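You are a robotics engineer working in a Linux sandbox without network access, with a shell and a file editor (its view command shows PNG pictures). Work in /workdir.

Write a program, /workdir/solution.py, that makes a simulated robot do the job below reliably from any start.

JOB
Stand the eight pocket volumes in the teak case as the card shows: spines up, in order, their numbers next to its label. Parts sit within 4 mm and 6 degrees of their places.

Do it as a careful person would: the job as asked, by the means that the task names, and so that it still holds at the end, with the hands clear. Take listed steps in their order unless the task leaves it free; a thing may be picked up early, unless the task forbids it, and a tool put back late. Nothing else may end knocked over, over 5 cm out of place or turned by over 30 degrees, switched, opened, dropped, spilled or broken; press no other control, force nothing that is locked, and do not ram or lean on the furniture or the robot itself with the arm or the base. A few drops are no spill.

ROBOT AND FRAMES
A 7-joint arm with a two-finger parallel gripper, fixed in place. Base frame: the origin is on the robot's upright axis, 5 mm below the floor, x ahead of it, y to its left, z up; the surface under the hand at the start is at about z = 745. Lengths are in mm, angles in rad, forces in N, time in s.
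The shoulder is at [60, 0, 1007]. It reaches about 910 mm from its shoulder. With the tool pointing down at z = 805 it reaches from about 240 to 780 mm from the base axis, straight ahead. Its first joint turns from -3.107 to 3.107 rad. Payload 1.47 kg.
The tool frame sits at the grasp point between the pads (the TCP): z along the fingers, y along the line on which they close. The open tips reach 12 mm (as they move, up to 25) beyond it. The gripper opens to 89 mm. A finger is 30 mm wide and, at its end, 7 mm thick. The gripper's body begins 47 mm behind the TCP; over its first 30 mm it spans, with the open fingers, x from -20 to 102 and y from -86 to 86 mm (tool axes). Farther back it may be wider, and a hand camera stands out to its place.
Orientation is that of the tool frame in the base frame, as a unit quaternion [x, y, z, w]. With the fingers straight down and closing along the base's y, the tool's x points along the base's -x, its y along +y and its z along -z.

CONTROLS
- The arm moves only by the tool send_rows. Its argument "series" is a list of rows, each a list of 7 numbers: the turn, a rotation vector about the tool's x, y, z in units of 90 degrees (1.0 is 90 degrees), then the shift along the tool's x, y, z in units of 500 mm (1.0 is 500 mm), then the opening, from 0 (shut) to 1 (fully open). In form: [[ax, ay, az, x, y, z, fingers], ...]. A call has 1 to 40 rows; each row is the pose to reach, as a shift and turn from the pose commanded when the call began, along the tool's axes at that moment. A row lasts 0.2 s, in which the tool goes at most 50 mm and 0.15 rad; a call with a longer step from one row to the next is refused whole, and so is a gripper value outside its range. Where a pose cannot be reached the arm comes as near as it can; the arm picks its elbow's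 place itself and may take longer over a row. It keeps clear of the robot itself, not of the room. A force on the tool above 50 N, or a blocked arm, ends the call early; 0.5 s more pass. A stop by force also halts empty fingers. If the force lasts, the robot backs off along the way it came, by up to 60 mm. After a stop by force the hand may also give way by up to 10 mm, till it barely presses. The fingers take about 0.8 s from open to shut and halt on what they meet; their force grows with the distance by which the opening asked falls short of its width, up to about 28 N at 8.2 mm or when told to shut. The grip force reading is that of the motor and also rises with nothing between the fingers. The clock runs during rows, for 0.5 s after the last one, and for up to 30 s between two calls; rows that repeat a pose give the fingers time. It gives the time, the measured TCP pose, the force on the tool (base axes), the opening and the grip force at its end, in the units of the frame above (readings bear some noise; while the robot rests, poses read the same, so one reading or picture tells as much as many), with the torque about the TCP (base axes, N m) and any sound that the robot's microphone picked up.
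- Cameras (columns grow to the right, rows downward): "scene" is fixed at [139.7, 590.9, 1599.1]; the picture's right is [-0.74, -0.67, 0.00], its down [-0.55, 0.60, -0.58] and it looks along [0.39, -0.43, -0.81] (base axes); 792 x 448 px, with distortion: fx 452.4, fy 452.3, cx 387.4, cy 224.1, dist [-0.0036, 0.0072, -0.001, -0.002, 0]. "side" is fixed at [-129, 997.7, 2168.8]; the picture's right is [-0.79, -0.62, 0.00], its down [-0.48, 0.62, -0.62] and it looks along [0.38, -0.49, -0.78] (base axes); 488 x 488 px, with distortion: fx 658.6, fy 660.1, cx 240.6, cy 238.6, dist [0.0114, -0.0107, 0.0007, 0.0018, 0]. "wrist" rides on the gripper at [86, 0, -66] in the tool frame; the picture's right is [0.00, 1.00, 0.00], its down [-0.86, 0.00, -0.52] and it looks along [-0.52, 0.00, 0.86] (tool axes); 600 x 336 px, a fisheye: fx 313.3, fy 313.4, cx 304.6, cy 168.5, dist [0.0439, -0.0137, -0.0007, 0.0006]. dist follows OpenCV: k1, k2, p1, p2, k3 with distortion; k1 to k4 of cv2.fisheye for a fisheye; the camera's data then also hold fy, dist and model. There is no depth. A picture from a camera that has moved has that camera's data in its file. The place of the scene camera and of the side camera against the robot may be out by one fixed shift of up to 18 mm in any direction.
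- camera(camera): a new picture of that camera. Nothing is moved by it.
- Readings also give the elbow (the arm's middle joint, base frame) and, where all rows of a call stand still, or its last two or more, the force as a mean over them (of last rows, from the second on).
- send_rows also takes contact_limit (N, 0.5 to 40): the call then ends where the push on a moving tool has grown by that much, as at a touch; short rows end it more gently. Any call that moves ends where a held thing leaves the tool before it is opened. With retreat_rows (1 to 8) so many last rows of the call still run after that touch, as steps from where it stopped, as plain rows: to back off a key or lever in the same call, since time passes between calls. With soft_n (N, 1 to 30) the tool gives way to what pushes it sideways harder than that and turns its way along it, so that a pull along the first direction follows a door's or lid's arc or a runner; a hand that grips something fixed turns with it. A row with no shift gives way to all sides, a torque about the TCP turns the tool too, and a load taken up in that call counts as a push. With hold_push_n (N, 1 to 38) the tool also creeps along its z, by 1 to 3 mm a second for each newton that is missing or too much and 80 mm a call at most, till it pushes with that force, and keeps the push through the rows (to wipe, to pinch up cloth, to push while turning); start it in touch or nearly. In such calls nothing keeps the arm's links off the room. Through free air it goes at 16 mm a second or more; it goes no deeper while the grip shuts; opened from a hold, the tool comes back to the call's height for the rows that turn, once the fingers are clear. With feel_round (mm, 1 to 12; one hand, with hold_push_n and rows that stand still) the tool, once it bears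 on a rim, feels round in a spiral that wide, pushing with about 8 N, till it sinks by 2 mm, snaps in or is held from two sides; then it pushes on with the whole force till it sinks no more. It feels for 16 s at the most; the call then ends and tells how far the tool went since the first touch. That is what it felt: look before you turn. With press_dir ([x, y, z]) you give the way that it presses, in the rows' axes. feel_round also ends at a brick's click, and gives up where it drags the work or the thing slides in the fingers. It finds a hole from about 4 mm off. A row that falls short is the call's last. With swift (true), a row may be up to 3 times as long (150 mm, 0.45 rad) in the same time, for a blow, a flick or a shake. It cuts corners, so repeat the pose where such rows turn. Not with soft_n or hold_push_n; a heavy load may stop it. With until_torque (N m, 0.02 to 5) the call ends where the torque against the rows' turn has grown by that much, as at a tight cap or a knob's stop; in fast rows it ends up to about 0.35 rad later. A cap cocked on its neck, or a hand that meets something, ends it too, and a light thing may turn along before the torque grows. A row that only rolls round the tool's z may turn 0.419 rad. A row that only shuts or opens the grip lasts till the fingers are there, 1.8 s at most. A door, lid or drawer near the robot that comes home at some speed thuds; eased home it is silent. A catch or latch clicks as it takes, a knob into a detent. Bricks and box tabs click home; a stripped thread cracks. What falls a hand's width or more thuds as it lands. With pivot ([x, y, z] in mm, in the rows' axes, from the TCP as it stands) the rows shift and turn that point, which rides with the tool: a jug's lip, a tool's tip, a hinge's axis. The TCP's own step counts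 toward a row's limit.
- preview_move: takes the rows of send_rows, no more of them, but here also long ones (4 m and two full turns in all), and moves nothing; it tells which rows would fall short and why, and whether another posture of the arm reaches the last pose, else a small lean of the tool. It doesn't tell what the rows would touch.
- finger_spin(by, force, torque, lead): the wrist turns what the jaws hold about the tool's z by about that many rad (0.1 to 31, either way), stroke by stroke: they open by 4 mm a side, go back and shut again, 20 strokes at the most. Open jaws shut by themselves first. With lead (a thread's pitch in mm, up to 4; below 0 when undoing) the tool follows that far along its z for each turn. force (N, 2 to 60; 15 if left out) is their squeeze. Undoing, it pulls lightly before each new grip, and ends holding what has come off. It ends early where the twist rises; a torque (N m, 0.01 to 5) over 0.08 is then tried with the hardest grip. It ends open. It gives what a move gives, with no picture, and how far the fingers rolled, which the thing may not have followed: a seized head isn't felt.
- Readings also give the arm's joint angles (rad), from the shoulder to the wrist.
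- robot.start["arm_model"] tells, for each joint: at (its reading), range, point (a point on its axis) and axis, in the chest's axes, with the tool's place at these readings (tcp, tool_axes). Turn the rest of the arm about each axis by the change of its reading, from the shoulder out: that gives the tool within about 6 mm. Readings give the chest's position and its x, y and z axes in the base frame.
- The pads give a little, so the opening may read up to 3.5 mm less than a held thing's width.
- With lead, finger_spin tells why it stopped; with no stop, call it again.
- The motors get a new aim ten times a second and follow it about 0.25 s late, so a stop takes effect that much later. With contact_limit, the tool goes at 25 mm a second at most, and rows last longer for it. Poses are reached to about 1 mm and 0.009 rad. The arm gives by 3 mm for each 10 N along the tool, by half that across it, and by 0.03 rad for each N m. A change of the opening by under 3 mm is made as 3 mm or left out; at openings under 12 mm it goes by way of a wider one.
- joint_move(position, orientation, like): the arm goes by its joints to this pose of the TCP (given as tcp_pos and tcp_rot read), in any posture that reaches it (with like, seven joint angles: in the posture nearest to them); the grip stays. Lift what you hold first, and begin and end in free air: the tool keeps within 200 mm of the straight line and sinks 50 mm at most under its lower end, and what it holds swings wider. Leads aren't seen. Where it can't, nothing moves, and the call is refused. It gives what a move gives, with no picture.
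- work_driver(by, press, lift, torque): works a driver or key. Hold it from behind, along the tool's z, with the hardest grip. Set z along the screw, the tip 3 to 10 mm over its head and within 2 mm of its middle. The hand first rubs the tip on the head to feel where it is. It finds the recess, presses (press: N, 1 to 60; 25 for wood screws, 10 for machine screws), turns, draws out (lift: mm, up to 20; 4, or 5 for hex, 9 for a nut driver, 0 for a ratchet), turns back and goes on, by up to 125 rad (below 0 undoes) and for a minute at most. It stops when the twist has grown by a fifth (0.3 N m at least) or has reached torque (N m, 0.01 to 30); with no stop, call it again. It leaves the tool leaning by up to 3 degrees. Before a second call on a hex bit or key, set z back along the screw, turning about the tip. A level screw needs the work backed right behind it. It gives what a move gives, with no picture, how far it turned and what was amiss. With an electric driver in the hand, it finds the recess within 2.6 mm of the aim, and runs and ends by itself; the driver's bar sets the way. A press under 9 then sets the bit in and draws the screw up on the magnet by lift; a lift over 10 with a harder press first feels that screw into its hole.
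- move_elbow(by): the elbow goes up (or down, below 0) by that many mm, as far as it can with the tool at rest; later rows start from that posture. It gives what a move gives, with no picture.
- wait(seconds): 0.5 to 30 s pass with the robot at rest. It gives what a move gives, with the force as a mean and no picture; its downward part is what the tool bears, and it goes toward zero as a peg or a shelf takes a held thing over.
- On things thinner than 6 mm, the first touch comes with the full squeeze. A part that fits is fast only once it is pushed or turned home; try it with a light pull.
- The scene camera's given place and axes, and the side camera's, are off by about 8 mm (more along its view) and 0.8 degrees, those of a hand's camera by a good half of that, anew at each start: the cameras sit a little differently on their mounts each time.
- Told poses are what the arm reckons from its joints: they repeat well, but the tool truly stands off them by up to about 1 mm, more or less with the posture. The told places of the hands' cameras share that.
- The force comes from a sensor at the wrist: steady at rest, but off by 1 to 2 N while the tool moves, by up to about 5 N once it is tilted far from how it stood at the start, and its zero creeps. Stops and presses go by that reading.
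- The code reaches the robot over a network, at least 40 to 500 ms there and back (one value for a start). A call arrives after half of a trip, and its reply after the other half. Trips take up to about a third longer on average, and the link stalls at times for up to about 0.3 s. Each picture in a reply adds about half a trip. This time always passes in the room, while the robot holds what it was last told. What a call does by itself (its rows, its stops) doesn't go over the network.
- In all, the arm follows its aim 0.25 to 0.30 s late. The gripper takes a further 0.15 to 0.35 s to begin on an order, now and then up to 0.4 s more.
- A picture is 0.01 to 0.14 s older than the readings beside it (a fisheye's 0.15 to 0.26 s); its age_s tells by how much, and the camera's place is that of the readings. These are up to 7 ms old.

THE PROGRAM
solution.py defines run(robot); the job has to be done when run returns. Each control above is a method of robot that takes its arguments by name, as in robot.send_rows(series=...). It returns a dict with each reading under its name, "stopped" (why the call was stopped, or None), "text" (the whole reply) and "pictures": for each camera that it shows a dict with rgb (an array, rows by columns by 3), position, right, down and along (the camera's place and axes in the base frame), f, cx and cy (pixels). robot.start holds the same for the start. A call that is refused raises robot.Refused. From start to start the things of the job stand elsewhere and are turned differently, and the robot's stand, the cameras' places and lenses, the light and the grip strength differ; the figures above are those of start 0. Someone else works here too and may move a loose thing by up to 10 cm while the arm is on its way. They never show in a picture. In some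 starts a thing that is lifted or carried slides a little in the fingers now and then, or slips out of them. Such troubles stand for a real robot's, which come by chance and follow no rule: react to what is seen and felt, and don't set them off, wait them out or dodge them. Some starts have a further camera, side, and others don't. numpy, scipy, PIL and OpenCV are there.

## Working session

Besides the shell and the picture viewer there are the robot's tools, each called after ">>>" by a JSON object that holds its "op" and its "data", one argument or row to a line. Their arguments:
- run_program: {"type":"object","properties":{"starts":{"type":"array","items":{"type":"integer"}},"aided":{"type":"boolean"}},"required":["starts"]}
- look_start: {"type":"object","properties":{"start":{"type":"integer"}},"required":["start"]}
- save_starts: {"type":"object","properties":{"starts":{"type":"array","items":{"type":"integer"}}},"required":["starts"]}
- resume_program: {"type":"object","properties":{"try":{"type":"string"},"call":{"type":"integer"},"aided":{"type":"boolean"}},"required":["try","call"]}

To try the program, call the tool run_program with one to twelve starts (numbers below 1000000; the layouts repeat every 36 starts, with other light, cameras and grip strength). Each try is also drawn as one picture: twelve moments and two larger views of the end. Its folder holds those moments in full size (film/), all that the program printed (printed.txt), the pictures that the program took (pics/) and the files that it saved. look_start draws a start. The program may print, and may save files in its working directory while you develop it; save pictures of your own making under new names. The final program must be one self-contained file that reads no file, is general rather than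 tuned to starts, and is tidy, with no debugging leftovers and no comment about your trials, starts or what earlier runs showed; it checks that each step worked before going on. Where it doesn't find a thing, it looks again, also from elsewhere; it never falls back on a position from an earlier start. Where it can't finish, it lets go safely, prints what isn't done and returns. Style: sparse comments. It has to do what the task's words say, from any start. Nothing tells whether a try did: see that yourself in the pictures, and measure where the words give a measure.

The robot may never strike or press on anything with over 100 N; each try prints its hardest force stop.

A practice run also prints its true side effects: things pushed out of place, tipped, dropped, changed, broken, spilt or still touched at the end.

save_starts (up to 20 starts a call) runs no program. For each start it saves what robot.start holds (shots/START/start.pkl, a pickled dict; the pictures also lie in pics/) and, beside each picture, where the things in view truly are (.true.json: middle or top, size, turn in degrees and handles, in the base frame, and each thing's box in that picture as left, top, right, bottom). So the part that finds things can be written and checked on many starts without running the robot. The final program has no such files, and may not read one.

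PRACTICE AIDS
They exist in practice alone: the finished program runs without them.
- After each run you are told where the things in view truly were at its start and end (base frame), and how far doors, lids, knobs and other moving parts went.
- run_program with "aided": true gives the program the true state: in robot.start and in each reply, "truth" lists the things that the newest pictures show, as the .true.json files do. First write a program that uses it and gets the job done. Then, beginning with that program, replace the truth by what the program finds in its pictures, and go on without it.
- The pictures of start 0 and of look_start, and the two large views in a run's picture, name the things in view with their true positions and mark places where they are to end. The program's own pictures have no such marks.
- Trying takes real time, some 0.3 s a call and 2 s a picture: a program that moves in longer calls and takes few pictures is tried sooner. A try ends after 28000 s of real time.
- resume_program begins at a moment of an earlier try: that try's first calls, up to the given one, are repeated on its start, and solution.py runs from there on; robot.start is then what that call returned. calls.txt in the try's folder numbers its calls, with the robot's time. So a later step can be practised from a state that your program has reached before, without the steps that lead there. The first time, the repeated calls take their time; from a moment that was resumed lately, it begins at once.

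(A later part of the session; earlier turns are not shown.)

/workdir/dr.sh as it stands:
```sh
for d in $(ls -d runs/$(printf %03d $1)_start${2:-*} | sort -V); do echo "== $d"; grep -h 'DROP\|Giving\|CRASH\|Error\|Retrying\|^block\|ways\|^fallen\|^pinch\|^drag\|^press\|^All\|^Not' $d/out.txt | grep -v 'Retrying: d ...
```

```bash
cd /workdir && sed -i 's/\^state\\|//; s/\^bare\\|//' dr.sh && sh dr.sh 39 | cut -c1-110
```

```text
== runs/039_start0
DROP 3 index 2 f 0.12 call 63
block [398.3 509.7 777.2] [3.2 3.2]
block [398.7 509.2 777.4] [2.57 2.57]
fallen [398.8 510.3 776.8] tilt [120.  30.] yaw -93.7 False False [0.19 0.46 0.87]
drag [120.  -8.   0.]
block [429.1 512.3 776.9] [4.35 4.35]
fallen [429.6 513.3 776.3] tilt [118.  28.] yaw -118.0 False False [0.34 0.32 0.89]
drag [122. -25.   0.]
block [440.8 512.3 774.2] [4.49 4.49]
fallen [441.5 513.2 773.6] tilt [115.  25.] yaw -126.7 False False [0.35 0.25 0.9 ]
drag [132. -24.   0.]
block [440.8 513.1 774.1] [4.41 4.41]
fallen [441.5 514.1 773.5] tilt [115.  25.] yaw -126.1 False False [0.35 0.25 0.9 ]
drag [126. -30.   0.]
block [443.4 513.7 774. ] [4.52 4.52]
fallen [444.1 514.6 773.4] tilt [115.  25.] yaw -128.1 False False [0.35 0.24 0.91]
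drag [125. -35.   0.]
block [445.8 514.5 772.9] [4.47 4.47]
fallen [446.5 515.4 772.4] tilt [114.  24.] yaw -128.7 False False [0.34 0.22 0.91]
drag [125. -36.   0.]
block [447.3 515.5 772.8] [4.53 4.53]
fallen [448.  516.5 772.3] tilt [113.  23.] yaw -128.8 False False [0.33 0.22 0.92]
drag [125. -36.   0.]
block [448.8 516.3 759.6] [4.46 4.45]
fallen [449.6 517.3 759.5] tilt [97.  7.] yaw -130.6 False False [0.11 0.07 0.99]
drag [131. -47.   0.]
block [521.1 490.3 753.6] [4.61 4.6 ]
block [520.9 490.6 754.3] [3.17 3.17]
fallen [521.8 491.6 754.2] tilt [92.  2.] yaw -133.9 True False [0.03 0.02 1.  ]
drag [ 61. -24.   0.]
block [582.6 467.  752.5] [4.69 4.68]
fallen [583.3 468.  752.5] tilt [92.  2.] yaw -123.4 True False [0.03 0.   1.  ]
block [584.8 473.9 754.1] [4.69 4.68]
fallen [585.5 475.  754.1] tilt [91.  1.] yaw -123.6 True False [0.02 0.01 1.  ]
DROP 4 index 3 f 0.69 call 415
Retrying: volume 4 is not where it was
Retrying: volume 4 is not where it was
Retrying: volume 4 is not where it was
Retrying: volume 4 is not where it was
Retrying: volume 4 is not where it was
Retrying: volume 4 is not where it was
Retrying: volume 4 is not where it was
Retrying: volume 4 is not where it was
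Retrying: volume 4 is not where it was
Retrying: volume 4 is not where it was
Giving up: too many steps failed
Not done: volumes [4, 5, 6, 7, 8] are not in place.
== runs/039_start1
DROP 6 index 5 f 0.06 call 132
block [500.7 271.1 789.2] [3.36 3.34]
fallen [501.4 272.2 789.2] tilt [90.  0.] yaw -125.7 False False [0. 0. 1.]
drag [-124.  119.    0.]
block [447.9 316.9 783.1] [2.76 2.73]
fallen [448.7 318.  783.1] tilt [90. 27.] yaw -125.1 False False [-0.41  0.2   0.89]
drag [-70.  74.   0.]
block [432.7 329.9 775.8] [2.84 2.83]
fallen [433.5 331.  775.8] tilt [90. 21.] yaw -125.1 False False [-0.32  0.16  0.93]
drag [-49.  53.   0.]
block [431.3 330.9 776.5] [2.29 2.28]
fallen [432.  332.  776.4] tilt [91. 21.] yaw -124.4 False False [-0.31  0.16  0.94]
drag [-49.  52.   0.]
block [429.7 332.1 775.6] [2.38 2.38]
fallen [430.4 333.2 775.5] tilt [91. 20.] yaw -124.8 False False [-0.3   0.17  0.94]
drag [-49.  52.   0.]
block [429.2 333.1 775.8] [2.84 2.83]
fallen [430.  334.1 775.7] tilt [91. 20.] yaw -125.0 False False [-0.31  0.16  0.94]
drag [-49.  52.   0.]
block [427.7 334.  774.1] [2.14 2.13]
fallen [428.4 335.1 774.1] tilt [90. 20.] yaw -124.1 False False [-0.31  0.15  0.94]
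drag [-50.  52.   0.]
block [426.6 334.8 774.6] [2.48 2.48]
fallen [427.3 335.9 774.6] tilt [91. 19.] yaw -124.3 False False [-0.29  0.16  0.94]
drag [-49.  52.   0.]
block [424.4 335.7 774.1] [2.58 2.57]
fallen [425.1 336.7 774.1] tilt [91. 19.] yaw -124.3 False False [-0.28  0.15  0.95]
drag [-41.  46.   0.]
block [424.  337.  774.4] [2.58 2.57]
fallen [424.8 338.  774.4] tilt [90. 19.] yaw -125.3 False False [-0.29  0.15  0.95]
drag [-43.  43.   0.]
block [423.8 338.  773.2] [2.3 2.3]
fallen [424.6 339.  773.2] tilt [91. 19.] yaw -124.5 False False [-0.28  0.15  0.95]
drag [-41.  46.   0.]
block [423.3 338.3 773.3] [2.68 2.68]
fallen [424.  339.3 773.3] tilt [90. 18.] yaw -125.2 False False [-0.28  0.14  0.95]
drag [-43.  43.   0.]
block [422.9 338.7 773.5] [2.8 2.8]
fallen [423.7 339.8 773.5] tilt [90. 18.] yaw -125.0 False False [-0.28  0.14  0.95]
drag [-43.  43.   0.]
block [422.6 339.  772.8] [2.39 2.38]
fallen [423.4 340.1 772.8] tilt [91. 18.] yaw -124.5 False False [-0.28  0.15  0.95]
drag [-41.  46.   0.]
block [422.  339.1 773.8] [2.67 2.67]
fallen [422.8 340.1 773.8] tilt [90. 18.] yaw -124.6 False False [-0.28  0.14  0.95]
drag [-41.  46.   0.]
block [422.  340.5 772.6] [2.71 2.7 ]
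fallen [422.7 341.5 772.6] tilt [90. 18.] yaw -124.9 False False [-0.27  0.13  0.95]
drag [-43.  43.   0.]
block [421.7 340.  774.1] [2.49 2.48]
fallen [422.5 341.1 774.1] tilt [90. 18.] yaw -125.3 False False [-0.28  0.14  0.95]
drag [-43.  43.   0.]
block [421.2 341.1 774.1] [2.25 2.24]
fallen [422.  342.2 774.1] tilt [91. 18.] yaw -124.8 False False [-0.27  0.14  0.95]
drag [-44.  42.   0.]
block [420.5 341.6 772. ] [2.53 2.5 ]
fallen [421.3 342.6 771.9] tilt [91. 18.] yaw -124.8 False False [-0.27  0.15  0.95]
drag [-44.  42.   0.]
block [420.1 341.4 773. ] [2.09 2.08]
fallen [420.8 342.4 773. ] tilt [90. 18.] yaw -125.6 False False [-0.28  0.13  0.95]
drag [-43.  43.   0.]
block [420.6 342.  772.3] [2.25 2.23]
fallen [421.4 343.1 772.3] tilt [90. 18.] yaw -125.2 False False [-0.28  0.14  0.95]
drag [-43.  43.   0.]
block [419.3 342.2 772.3] [2.72 2.72]
fallen [420.  343.3 772.3] tilt [91. 18.] yaw -125.4 False False [-0.27  0.15  0.95]
drag [-43.  43.   0.]
block [419.  343.1 772.6] [2.03 2.01]
fallen [419.7 344.1 772.6] tilt [90. 18.] yaw -125.0 False False [-0.27  0.13  0.95]
drag [-35.  37.   0.]
block [419.  343.7 772.4] [2.55 2.54]
fallen [419.7 344.8 772.4] tilt [90. 17.] yaw -125.2 False False [-0.27  0.14  0.95]
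drag [-35.  37.   0.]
block [418.7 344.4 771.8] [2.63 2.63]
fallen [419.5 345.5 771.8] tilt [90. 18.] yaw -125.8 False False [-0.27  0.13  0.95]
drag [-35.  37.   0.]
block [417.8 343.8 772.5] [2.03 2.01]
fallen [418.5 344.8 772.5] tilt [91. 18.] yaw -125.7 False False [-0.26  0.16  0.95]
drag [-35.  37.   0.]
block [417.8 344.9 771.6] [2.55 2.54]
fallen [418.5 345.9 771.6] tilt [90. 17.] yaw -125.0 False False [-0.26  0.13  0.96]
drag [-35.  37.   0.]
block [417.  345.6 770.9] [2.64 2.63]
fallen [417.8 346.6 770.9] tilt [90. 17.] yaw -125.5 False False [-0.26  0.14  0.96]
drag [-35.  37.   0.]
block [417.1 345.6 771.4] [2.43 2.42]
fallen [417.9 346.7 771.4] tilt [90. 17.] yaw -125.1 False False [-0.26  0.13  0.96]
drag [-35.  37.   0.]
block [417.1 345.9 771.9] [2.13 2.1 ]
fallen [417.8 347.  771.9] tilt [90. 18.] yaw -125.6 False False [-0.27  0.14  0.95]
drag [-35.  37.   0.]
block [415.4 347.5 770.8] [2.54 2.53]
fallen [416.1 348.6 770.8] tilt [91. 16.] yaw -125.5 False False [-0.24  0.14  0.96]
drag [-35.  37.   0.]
block [415.3 348.  772.1] [2.42 2.42]
fallen [416.1 349.1 772.1] tilt [90. 16.] yaw -124.8 False False [-0.26  0.12  0.96]
drag [-35.  37.   0.]
block [414.3 348.1 771. ] [2.12 2.1 ]
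fallen [415.1 349.2 771. ] tilt [90. 16.] yaw -126.0 False False [-0.25  0.13  0.96]
drag [-35.  38.   0.]
block [414.2 349.3 769.7] [2.51 2.48]
fallen [414.9 350.4 769.7] tilt [89. 17.] yaw -125.1 False False [-0.26  0.12  0.96]
drag [-35.  37.   0.]
block [414.6 348.3 771.4] [2.32 2.3 ]
fallen [415.4 349.4 771.4] tilt [91. 17.] yaw -125.3 False False [-0.26  0.15  0.95]
drag [-35.  37.   0.]
block [414.1 349.4 770.9] [2.35 2.35]
fallen [414.8 350.5 770.9] tilt [91. 16.] yaw -125.2 False False [-0.24  0.14  0.96]
drag [-35.  37.   0.]
block [414.2 349.9 770.1] [2.41 2.41]
fallen [414.9 350.9 770.1] tilt [91. 17.] yaw -125.5 False False [-0.25  0.15  0.96]
drag [-35.  37.   0.]
block [413.4 350.3 771.6] [2.28 2.27]
fallen [414.2 351.4 771.6] tilt [90. 16.] yaw -125.4 False False [-0.24  0.13  0.96]
drag [-27.  31.   0.]
block [413.3 349.8 771.6] [1.98 1.98]
fallen [414.1 350.9 771.5] tilt [91. 17.] yaw -125.7 False False [-0.25  0.14  0.96]
drag [-27.  31.   0.]
block [412.7 351.3 769.3] [2.35 2.35]
fallen [413.5 352.3 769.3] tilt [91. 16.] yaw -125.3 False False [-0.25  0.13  0.96]
drag [-27.  31.   0.]
block [413.1 350.9 771. ] [2.25 2.25]
fallen [413.9 352.  771. ] tilt [91. 17.] yaw -125.0 False False [-0.25  0.14  0.96]
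drag [-27.  31.   0.]
block [412.4 352.1 770.2] [2.6  2.59]
fallen [413.1 353.2 770.2] tilt [90. 16.] yaw -125.7 False False [-0.24  0.13  0.96]
drag [-27.  31.   0.]
block [411.9 352.  770.8] [2.25 2.24]
fallen [412.6 353.1 770.7] tilt [91. 16.] yaw -125.8 False False [-0.24  0.13  0.96]
drag [-27.  32.   0.]
block [411.3 352.4 770.5] [2.52 2.51]
fallen [412.1 353.5 770.5] tilt [91. 16.] yaw -125.9 False False [-0.24  0.14  0.96]
drag [-27.  32.   0.]
block [411.7 353.  770.4] [2.54 2.53]
fallen [412.5 354.1 770.3] tilt [90. 16.] yaw -125.5 False False [-0.25  0.13  0.96]
drag [-27.  31.   0.]
block [410.5 354.4 769.3] [2.37 2.37]
fallen [411.2 355.5 769.2] tilt [91. 15.] yaw -125.8 False False [-0.23  0.13  0.97]
drag [-27.  31.   0.]
block [409.5 355.  769.7] [2.71 2.71]
fallen [410.3 356.  769.7] tilt [90. 16.] yaw -124.8 False False [-0.24  0.13  0.96]
drag [-27.  31.   0.]
block [408.7 356.  769.5] [2.61 2.6 ]
fallen [409.4 357.  769.5] tilt [90. 16.] yaw -125.9 False False [-0.24  0.11  0.96]
drag [-29.  28.   0.]
block [407.2 357.4 770.3] [2.29 2.29]
fallen [407.9 358.4 770.3] tilt [89. 15.] yaw -125.4 False False [-0.24  0.11  0.96]
drag [-30.  27.   0.]
block [406.  357.6 769.5] [2.24 2.24]
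fallen [406.8 358.6 769.4] tilt [90. 15.] yaw -125.8 False False [-0.23  0.12  0.97]
drag [-21.  22.   0.]
block [397.3 365.7 750.7] [3.14 3.13]
fallen [398.1 366.7 750.7] tilt [90.  0.] yaw -127.0 True False [ 0. -0.  1.]
DROP 7 index 6 f 0.26 call 1405
block [458.8 201.4 776.2] [3.54 3.53]
block [458.4 200.9 775.7] [2.63 2.61]
fallen [457.9 199.9 775. ] tilt [123.  33.] yaw 64.4 False False [-0.16 -0.52  0.84]
drag [151. -56.   0.]
Giving up: too many steps failed
Not done: volumes [7, 8] are not in place.
== runs/039_start2
DROP 8 index 0 f 0.39 call 25
block [566.2 121.5 898.1] [2.17 2.17]
fallen [566.3 121.5 899.4] tilt [ 1. 89.] yaw 109.6 False False [-0.25 -0.97  0.02]
pinch [ 0.    0.    0.12  2.22 -2.22 -0.  ] [-0.02  0.02 -1.  ] [439.85 -16.24 838.87  -0.    -0.    -2.75]
DROP 7 index 1 f 0.19 call 85
block [403.9 591.1 796.9] [1.84 1.79]
block [403.1 589.8 796.4] [1.17 1.17]
fallen [403.2 590.4 797.6] tilt [26. 68.] yaw -78.0 False False [0.09 0.92 0.37]
Giving up: there is no way to take hold of volume 7
Not done: volumes [1, 2, 3, 4, 5, 6, 7] are not in place.
== runs/039_start5
DROP 6 index 5 f 0.76 call 122
block [173.2 399.8 782.5] [2.74 2.73]
block [172.7 400.6 780.4] [1.61 1.61]
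fallen [172.3 400.  781.5] tilt [32. 58.] yaw 50.1 False True [ 0.84 -0.01  0.54]
press 6
Retrying: volume 5 is not where it was
Retrying: volume 5 is not where it was
Retrying: volume 5 is not where it was
Retrying: volume 5 is not where it was
Retrying: volume 5 is not where it was
Retrying: volume 5 is not where it was
Retrying: volume 5 is not where it was
Retrying: volume 5 is not where it was
Retrying: volume 5 is not where it was
Retrying: volume 5 is not where it was
Retrying: volume 5 is not where it was
Giving up: too many steps failed
Not done: volumes [5, 6, 7, 8] are not in place.
== runs/039_start6
DROP 3 index 2 f 0.52 call 68
block [ 71.5 641.9 813.2] [1.96 1.95]
block [ 69.6 641.6 812.2] [1.12 1.12]
fallen [ 69.1 641.7 813.4] tilt [26. 71.] yaw -43.3 False False [-0.87  0.37  0.32]
pinch [ 0.   50.    0.02  2.22 -2.22 -0.  ] [ 0.43 -0.12 -0.9 ] [ 78.53 499.65 850.11  -0.    -0.    -2.75]
Retrying: stopped on the way (the arm was blocked (arm near the robot's body); the commanded pose is now the m
block [ 69.9 642.1 813.4] [1.8  1.79]
fallen [ 69.3 642.3 814.6] tilt [26. 72.] yaw -43.1 False False [-0.88  0.37  0.31]
pinch [  0.   -50.     0.02   2.22  -2.22  -0.  ] [ 0.43 -0.11 -0.9 ] [ 78.53 499.65 850.11  -0.    -0.    -2.
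DROP 4 index 3 f 0.12 call 153
block [606.  411.1 757.9] [3.07 3.05]
block [606.4 410.6 757.2] [2.26 2.26]
fallen [607.7 410.4 757.1] tilt [93.  4.] yaw 170.0 True False [-0.03 -0.06  1.  ]
drag [28. 15.  0.]
Retrying: a push failed (stopped in row 8: the force on the tool passed its limit at 50 N (the readings are fr
block [615.7 415.2 752.3] [3.25 3.24]
fallen [617.  415.  752.2] tilt [92.  2.] yaw 169.2 True False [-0.04 -0.01  1.  ]
drag [26.  5.  0.]
block [641.5 420.9 751.9] [3.29 3.26]
fallen [642.7 420.7 751.8] tilt [93.  3.] yaw 167.5 True False [-0.04 -0.03  1.  ]
block [648.2 421.  752.2] [3.28 3.23]
fallen [649.5 420.7 752.2] tilt [91.  2.] yaw 167.4 True False [-0.03  0.    1.  ]
block [653.5 420.3 752.1] [3.32 3.28]
fallen [654.8 420.  752.1] tilt [92.  2.] yaw 167.2 True False [-0.04 -0.01  1.  ]
block [659.  419.3 751.2] [3.31 3.29]
fallen [660.2 419.1 751.1] tilt [94.  4.] yaw 167.4 True False [-0.07 -0.03  1.  ]
block [665.4 418.5 751.7] [3.29 3.23]
fallen [666.7 418.2 751.7] tilt [89.  1.] yaw 167.5 True False [0.   0.02 1.  ]
block [670.7 418.  750.2] [3.31 3.29]
fallen [671.9 417.7 750.1] tilt [94.  4.] yaw 167.5 True False [-0.07 -0.02  1.  ]
DROP 5 index 4 f 0.42 call 476
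block [463.1 455.2 773. ] [3.15 3.15]
block [462.6 454.5 773.2] [2.18 2.16]
fallen [463.8 453.9 773.1] tilt [92. 17.] yaw 150.6 False False [ 0.01 -0.29  0.96]
drag [160. -33.   0.]
block [482.1 451.6 773. ] [3.25 3.19]
fallen [483.1 450.9 773. ] tilt [88. 16.] yaw 144.8 False False [ 0.05 -0.27  0.96]
drag [135. -34.   0.]
block [482.6 451.6 773.8] [3.31 3.21]
fallen [483.7 450.8 773.8] tilt [89. 16.] yaw 144.5 False False [ 0.03 -0.27  0.96]
drag [135. -35.   0.]
block [483.5 452.8 772.4] [3.28 3.24]
fallen [484.6 452.  772.4] tilt [89. 15.] yaw 144.2 False False [ 0.04 -0.26  0.97]
drag [131. -33.   0.]
block [484.8 453.6 773.3] [3.22 3.21]
fallen [485.9 452.9 773.3] tilt [89. 17.] yaw 144.6 False False [ 0.03 -0.28  0.96]
drag [131. -32.   0.]
block [485.6 453.9 772.5] [3.28 3.26]
fallen [486.6 453.2 772.5] tilt [89. 15.] yaw 144.5 False False [ 0.03 -0.26  0.96]
drag [131. -32.   0.]
block [486.6 454.8 772.7] [3.22 3.21]
fallen [487.6 454.  772.8] tilt [89. 16.] yaw 143.7 False False [ 0.04 -0.28  0.96]
drag [130. -34.   0.]
block [486.2 454.1 773.9] [3.32 3.27]
fallen [487.2 453.3 773.9] tilt [89. 15.] yaw 143.8 False False [ 0.02 -0.26  0.97]
drag [130. -34.   0.]
block [487.2 455.1 773.9] [3.32 3.3 ]
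fallen [488.3 454.3 773.9] tilt [88. 15.] yaw 144.2 False False [ 0.05 -0.26  0.96]
drag [131. -32.   0.]
block [488.4 455.6 771.9] [3.27 3.22]
fallen [489.4 454.9 772. ] tilt [90. 15.] yaw 144.5 False False [ 0.02 -0.26  0.97]
drag [131. -32.   0.]
block [488.9 456.1 771.6] [3.27 3.25]
fallen [489.9 455.4 771.5] tilt [90. 15.] yaw 143.3 False False [ 0.   -0.25  0.97]
drag [130. -35.   0.]
block [489.3 456.6 772.9] [3.3  3.27]
fallen [490.4 455.8 772.9] tilt [88. 15.] yaw 143.5 False False [ 0.04 -0.25  0.97]
drag [130. -34.   0.]
Retrying: a push failed (stopped in row 36: the force on the tool passed its limit at 50 N (the readings are f
block [490.4 457.2 773. ] [3.29 3.26]
fallen [491.4 456.5 773. ] tilt [91. 16.] yaw 143.2 False False [ 0.   -0.28  0.96]
drag [130. -35.   0.]
block [492.1 457.5 772.3] [3.31 3.29]
fallen [493.1 456.7 772.3] tilt [91. 15.] yaw 143.0 False False [-0.   -0.26  0.96]
drag [126. -32.   0.]
block [492.8 458.7 770.2] [3.26 3.23]
fallen [493.8 458.  770.1] tilt [92. 16.] yaw 142.7 False False [-0.03 -0.27  0.96]
drag [126. -33.   0.]
Retrying: a push failed (stopped in row 36: the force on the tool passed its limit at 50 N (the readings are f
block [493.2 458.6 771.8] [3.33 3.2 ]
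fallen [494.2 457.8 771.7] tilt [91. 15.] yaw 142.5 False False [-0.01 -0.26  0.97]
drag [126. -33.   0.]
block [494.1 459.7 771.1] [3.26 3.24]
fallen [495.2 458.9 771. ] tilt [92. 15.] yaw 142.3 False False [-0.03 -0.26  0.96]
drag [126. -34.   0.]
block [494.8 459.8 769.9] [3.29 3.23]
fallen [495.9 459.  769.9] tilt [92. 15.] yaw 142.8 False False [-0.03 -0.26  0.97]
drag [120. -41.   0.]
block [496.2 460.4 771. ] [3.29 3.27]
fallen [497.2 459.6 771. ] tilt [89. 15.] yaw 142.0 False False [ 0.02 -0.26  0.97]
drag [119. -42.   0.]
block [495.6 460.8 772.5] [3.33 3.19]
fallen [496.6 460.  772.5] tilt [90. 15.] yaw 141.5 False False [ 0.   -0.26  0.97]
drag [125. -35.   0.]
block [496.9 461.7 772. ] [3.3  3.28]
fallen [497.9 460.9 771.9] tilt [91. 15.] yaw 141.8 False False [-0.   -0.26  0.97]
drag [119. -43.   0.]
block [499.1 462.3 770.4] [3.34 3.29]
fallen [500.1 461.5 770.4] tilt [91. 15.] yaw 141.5 False False [-0.02 -0.25  0.97]
drag [115. -40.   0.]
block [500.1 463.2 771.2] [3.29 3.23]
fallen [501.1 462.4 771.1] tilt [91. 15.] yaw 140.7 False False [-0.01 -0.26  0.97]
drag [114. -42.   0.]
block [549.8 460.2 749.9] [3.14 3.12]
fallen [550.2 459.  749.8] tilt [92.  2.] yaw 111.3 True False [-0.01  0.04  1.  ]
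Giving up: there is no room to stand a fallen volume up
Not done: volumes [5, 6, 7, 8] are not in place.
== runs/039_start8
Retrying: volume 1 did not come up
DROP 2 index 1 f 0.39 call 54
block [569.3 539.  750.5] [3.35 3.34]
block [570.2 538.7 750.9] [2.53 2.51]
fallen [571.5 538.3 750.9] tilt [90.  0.] yaw 161.8 True False [-0.    0.01  1.  ]
drag [ -3. -10.   0.]
block [567.6 526.5 751. ] [3.66 3.66]
fallen [568.8 526.1 751. ] tilt [90.  0.] yaw 162.0 True False [-0.   -0.01  1.  ]
block [565.4 521.2 751.4] [3.67 3.65]
fallen [566.6 520.7 751.4] tilt [89.  1.] yaw 153.0 True False [-0.01  0.01  1.  ]
drag [ -9. -18.   0.]
block [555.7 503.2 750.4] [3.7  3.69]
fallen [556.8 502.7 750.4] tilt [89.  1.] yaw 153.0 True False [-0.01  0.01  1.  ]
DROP 3 index 2 f 0.9 call 222
block [149.8 792.1 757.4] [3.83 3.82]
block [149.4 792.7 757.6] [3.25 3.24]
fallen [149.  794.  757.6] tilt [93.  3.] yaw -71.0 True False [0.05 0.03 1.  ]
Giving up: there is no room to stand a fallen volume up
Not done: volumes [3, 4, 5, 6, 7, 8] are not in place.
== runs/039_start10
DROP 2 index 1 f 0.7 call 54
block [398.9 422.1 756.4] [2.82 2.74]
fallen [398.1 423.2 756.3] tilt [95.  6.] yaw -54.9 False True [ 0.09 -0.06  0.99]
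Giving up: there is no way to take hold of volume 2
Not done: volumes [2, 3, 4, 5, 6, 7, 8] are not in place.
== runs/039_start11
DROP 1 index 0 f 0.06 call 45
DROP 2 index 1 f 0.24 call 78
block [648.6 526.6 961.9] [0.78 0.74]
block [977.4 446.9 845.1] [0.72 0.7 ]
fallen [978.1 447.7 844.4] tilt [121.  35.] yaw -135.1 False False [ 0.41 -0.4   0.82]
Retrying: out of reach
Retrying: out of reach
Retrying: out of reach
Retrying: out of reach
Retrying: out of reach
Retrying: out of reach
Retrying: out of reach
Retrying: out of reach
Retrying: out of reach
Retrying: out of reach
Giving up: too many steps failed
Not done: volumes [3, 4, 5, 6, 7, 8] are not in place.
```

```bash
cd /workdir && ls && wc -l src/* src_bak4/* && cat mk.py && cat src/a_head.py | cut -c1-200
```

```text
M22.pkl
art.txt
art_new.txt
art_old.txt
base.py
c1.py
c2.py
c3.py
c4.py
c5.py
cal0.py
cal1.py
cal2.py
cal22.pkl
cal3.py
cal4.py
cam.py
dbg.py
dm.py
dr.sh
ds.py
e1.py
e2.py
e3.py
e4.py
e5.py
e6.py
e7.py
ed.py
exp_drop.py
final_v1.py
kin.py
m0.npy
main.py
mk.py
mont.py
off.py
pf.py
pics
q1.py
q2.py
q3.py
q4.py
rp.py
runs
sh.py
shots
sim2d.py
solution.py
src
src_bak1
src_bak2
src_bak3
src_bak4
st.py
start0
t2.py
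t3.py
t4.py
t5.py
tp.py
tpl.pkl
tpl.py
tpl2.py
tplS.pkl
tr.py
v
x1.py
x2.py
x3.py
   196 src/a_head.py
   461 src/b_vision.py
   131 src/c_arm.py
   751 src/d_job.py
   186 src_bak4/a_head.py
   379 src_bak4/b_vision.py
   131 src_bak4/c_arm.py
   632 src_bak4/d_job.py
  2867 total
import glob,sys,re
s=''.join(open(f).read() for f in sorted(glob.glob('src/[a-y]_*.py')))
s=s.rstrip('\n')+'\n\n\n# The print on the eight spines, 8 to 1 as on the card: a grey JPEG with one pixel to the millimetre.\nSPINE_ART = """\n'+open('art.txt').read()+'\n"""\nSPINES = load_spines()\n'
open('main.py','w').write(s+'dbg=print\nDUMP=lambda *a:0\n')
if sys.argv[1:]: open('solution.py','w').write(s+'dbg=print\n'+''.join(open(f).read() for f in sys.argv[1:]))
else: open('solution.py','w').write(re.sub(r'(?m)^ *dbg\(.*\n','',s))
"""Stand the eight pocket volumes in the teak case: spines up, in order, numbers next to the label.

Poses are 4x4 matrices in the base frame, in mm. A volume's frame sits on the middle of its spine: x across it,
y away from the number, z out of the spine. The case's frame sits in the middle of its rim: x from volume 8
to volume 1, y away from the label, z up.
"""
import base64
import contextlib
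import itertools
import time

import cv2
import numpy as np
from scipy import ndimage
from scipy.spatial.transform import Rotation

THICK = {8: 23, 7: 21, 6: 25, 5: 19, 4: 22, 3: 26, 2: 20, 1: 24}
LENGTH, HEIGHT, CROWN = 150, 105.7, 2.6
INNER, WALL, RIM, FLOOR = np.array([91.5, 76.5]), 12.0, 80.0, 12.0
STAND_FLOOR = 10.0
TABLE_GUESS = 742.0
FULL_OPEN = 89.0
LENS = np.array([86.15, 0.0, -66.55])
LENS_TILT = 0.543
UP = np.array([0.0, 0.0, 1.0])


class Trouble(Exception):
    """A step did not work; the job looks again and retries."""


class Hopeless(Exception):
    """The job cannot be finished."""


def pose(position=(0, 0, 0), rotvec=(0, 0, 0)):
    T = np.eye(4)
    T[:3, :3] = cv2.Rodrigues(np.array(rotvec, float))[0]
    T[:3, 3] = position
    return T


def shift(x=0.0, y=0.0, z=0.0):
    return pose((x, y, z))


def turn(x=0.0, y=0.0, z=0.0):
    return pose(rotvec=(x, y, z))


def nudge(six):
    return pose(six[:3], six[3:])


def as_six(T):
    return np.r_[T[:3, 3], Rotation.from_matrix(T[:3, :3]).as_rotvec()]


MOUNT = pose(LENS, (0, -LENS_TILT, 0)) @ turn(z=np.pi / 2)
inv = np.linalg.inv
norm = np.linalg.norm


def unit(v):
    return v / (norm(v, axis=-1, keepdims=True) + 1e-12)


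def apply(T, points):
    return np.asarray(points, float) @ T[:3, :3].T + T[:3, 3]


def heading(T):
    return np.arctan2(T[1, 0] - T[0, 1], T[0, 0] + T[1, 1])


def levelled(T):
    return pose(T[:3, 3], (0, 0, heading(T)))


def grid(xs, ys):
    x, y = np.meshgrid(xs, ys)
    return np.stack([x, y, np.zeros_like(x)], -1).astype(float)


def centred(count, step):
    return (np.arange(count) - (count - 1) / 2) * step


def peak_offset(a, b, c):
    return float(np.clip((a - c) / (2 * min(a - 2 * b + c, -1e-9)), -1, 1))


def tip_reach(opening):
    """How far the finger tips stand beyond the TCP; they swing on 55 mm links."""
    return np.sqrt(55.0 ** 2 - (opening / 2 - 8.5) ** 2) - 29.8


def book_box(n, T, margin=0.0):
    half = np.array([THICK[n] / 2, LENGTH / 2, HEIGHT / 2])
    return T @ shift(z=-HEIGHT / 2), half + margin


def finger_boxes(tool, opening, margin):
    tip = tip_reach(opening)
    parts = ((3.5, 10, (15, 3.5, 10)), (7, 40, (16, 7, 22)), (20, 62, (20, 18, 18)))
    return [(tool @ shift(0, side * (opening / 2 + out), tip - back), np.array(half) + margin)
            for side in (-1, 1) for out, back, half in parts]


def box_entry(eye, rays, box):
    """After how many of their own lengths these rays from the eye enter the box."""
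    T, half = box
    eye, rays = apply(inv(T), eye), rays @ T[:3, :3] + 1e-9
    a, b = (-half - eye) / rays, (half - eye) / rays
    enter, leave = np.minimum(a, b).max(-1), np.maximum(a, b).min(-1)
    return np.where((enter < leave) & (leave > 0), enter, np.inf)


def solve(residuals, size, rounds):
    """Robust Gauss-Newton; residuals(x) gives the pixel errors and the prior errors."""
    x = np.zeros(size)
    for k in range(rounds):
        pixel, prior = residuals(x)
        scale = max(0.5, 2 * np.percentile(np.abs(pixel), max(50, 100 - 20 * k)))
        weight = np.r_[2.5 / np.sqrt(1 + (pixel / scale) ** 2), np.ones(len(prior))]
        now = np.r_[pixel, prior]
        slope = np.array([np.concatenate(residuals(x + 1e-5 * e)) - now for e in np.eye(size)]).T / 1e-5
        x = x - np.linalg.lstsq(slope * weight[:, None], now * weight, rcond=None)[0]
    return x


class Chain:
    """The arm's kinematics."""

    def __init__(self, start):
        model = start["arm_model"]
        chest = pose(start["chest position"])
        chest[:3, :3] = np.array(start["chest axes"]).T
        tool = pose(model["tcp"], Rotation.from_matrix(np.array(model["tool_axes"]).T).as_rotvec())
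        self.zero = np.array(model["at"])
        self.low, self.high = np.array(model["range"]).T
        self.points = apply(chest, model["point"])
        self.axes = unit(np.array(model["axis"]) @ chest[:3, :3].T)
        self.tool = chest @ tool
        self.shoulder = self.points[1]
        self.span = norm(self.points[3] - self.shoulder) + norm(self.points[5] - self.points[3])
        wrist = apply(inv(self.tool), self.points[5])
        self.wrist_back, self.wrist_aside = -wrist[2], norm(wrist[:2])

    def forward(self, q):
        T, points, axes = np.eye(4), [], []
        for point, axis, angle in zip(self.points, self.axes, q - self.zero):
            points.append(apply(T, point))
            axes.append(T[:3, :3] @ axis)
            T = T @ pose(rotvec=axis * angle)
            T[:3, 3] = points[-1] - T[:3, :3] @ point
        return T @ self.tool, np.array(points), np.array(axes)

    def jacobian(self, q, T):
        """How frame T moves with the joints, in its own axes."""
        _, points, axes = self.forward(q)
        return np.r_[T[:3, :3].T @ np.cross(axes, T[:3, 3] - points).T, T[:3, :3].T @ axes.T]

    def bearing(self, point):
        return np.arctan2(point[1] - self.shoulder[1], point[0] - self.shoulder[0])

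    def radius(self, point):
        return norm(point[:2] - self.shoulder[:2])

    def slack(self, T):
        """The stretch that the arm has left at this tool pose."""
        x, y, z = apply(inv(T), self.shoulder)
        return self.span - np.hypot(np.hypot(x, y) - self.wrist_aside, z + self.wrist_back)

    def posture(self, T):
        """Joint angles for T with the elbow up and the joints off their stops, or None."""
        if self.slack(T) < 0.5:
            return None
        q = np.array([self.bearing(apply(T, (0, 0, -self.wrist_back))), 0.4, 0, 1.5, 0, 1.24, 0])
        rest = inv(self.forward(q)[0]) @ T
        q[6] = heading(rest)
        scale = np.array([1, 1, 1, 300, 300, 300]) / 300
        low, high = self.low + 0.1, self.high - 0.15
        low[3] = 0.42
        for step in range(70):
            now = self.forward(q)[0]
            error = as_six(inv(now) @ T) * scale
            excess = np.clip(q, low, high) - q
            rows = np.r_[self.jacobian(q, now) * scale[:, None], np.diag(0.05 * (excess != 0)), 0.002 * np.eye(7)[2:3]]
            change = np.linalg.lstsq(rows, np.r_[error, 0.05 * excess, -0.002 * q[2]], rcond=None)[0]
            q = q + change * min(1.0, (0.3 if step < 25 else 0.03) / (np.abs(change).max() + 1e-9))
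            if np.abs(change).max() < 1e-3:
                break
        good = norm(error) < 3e-3 and np.all(q > self.low) and np.all(q < self.high)
        return q if good else None
```

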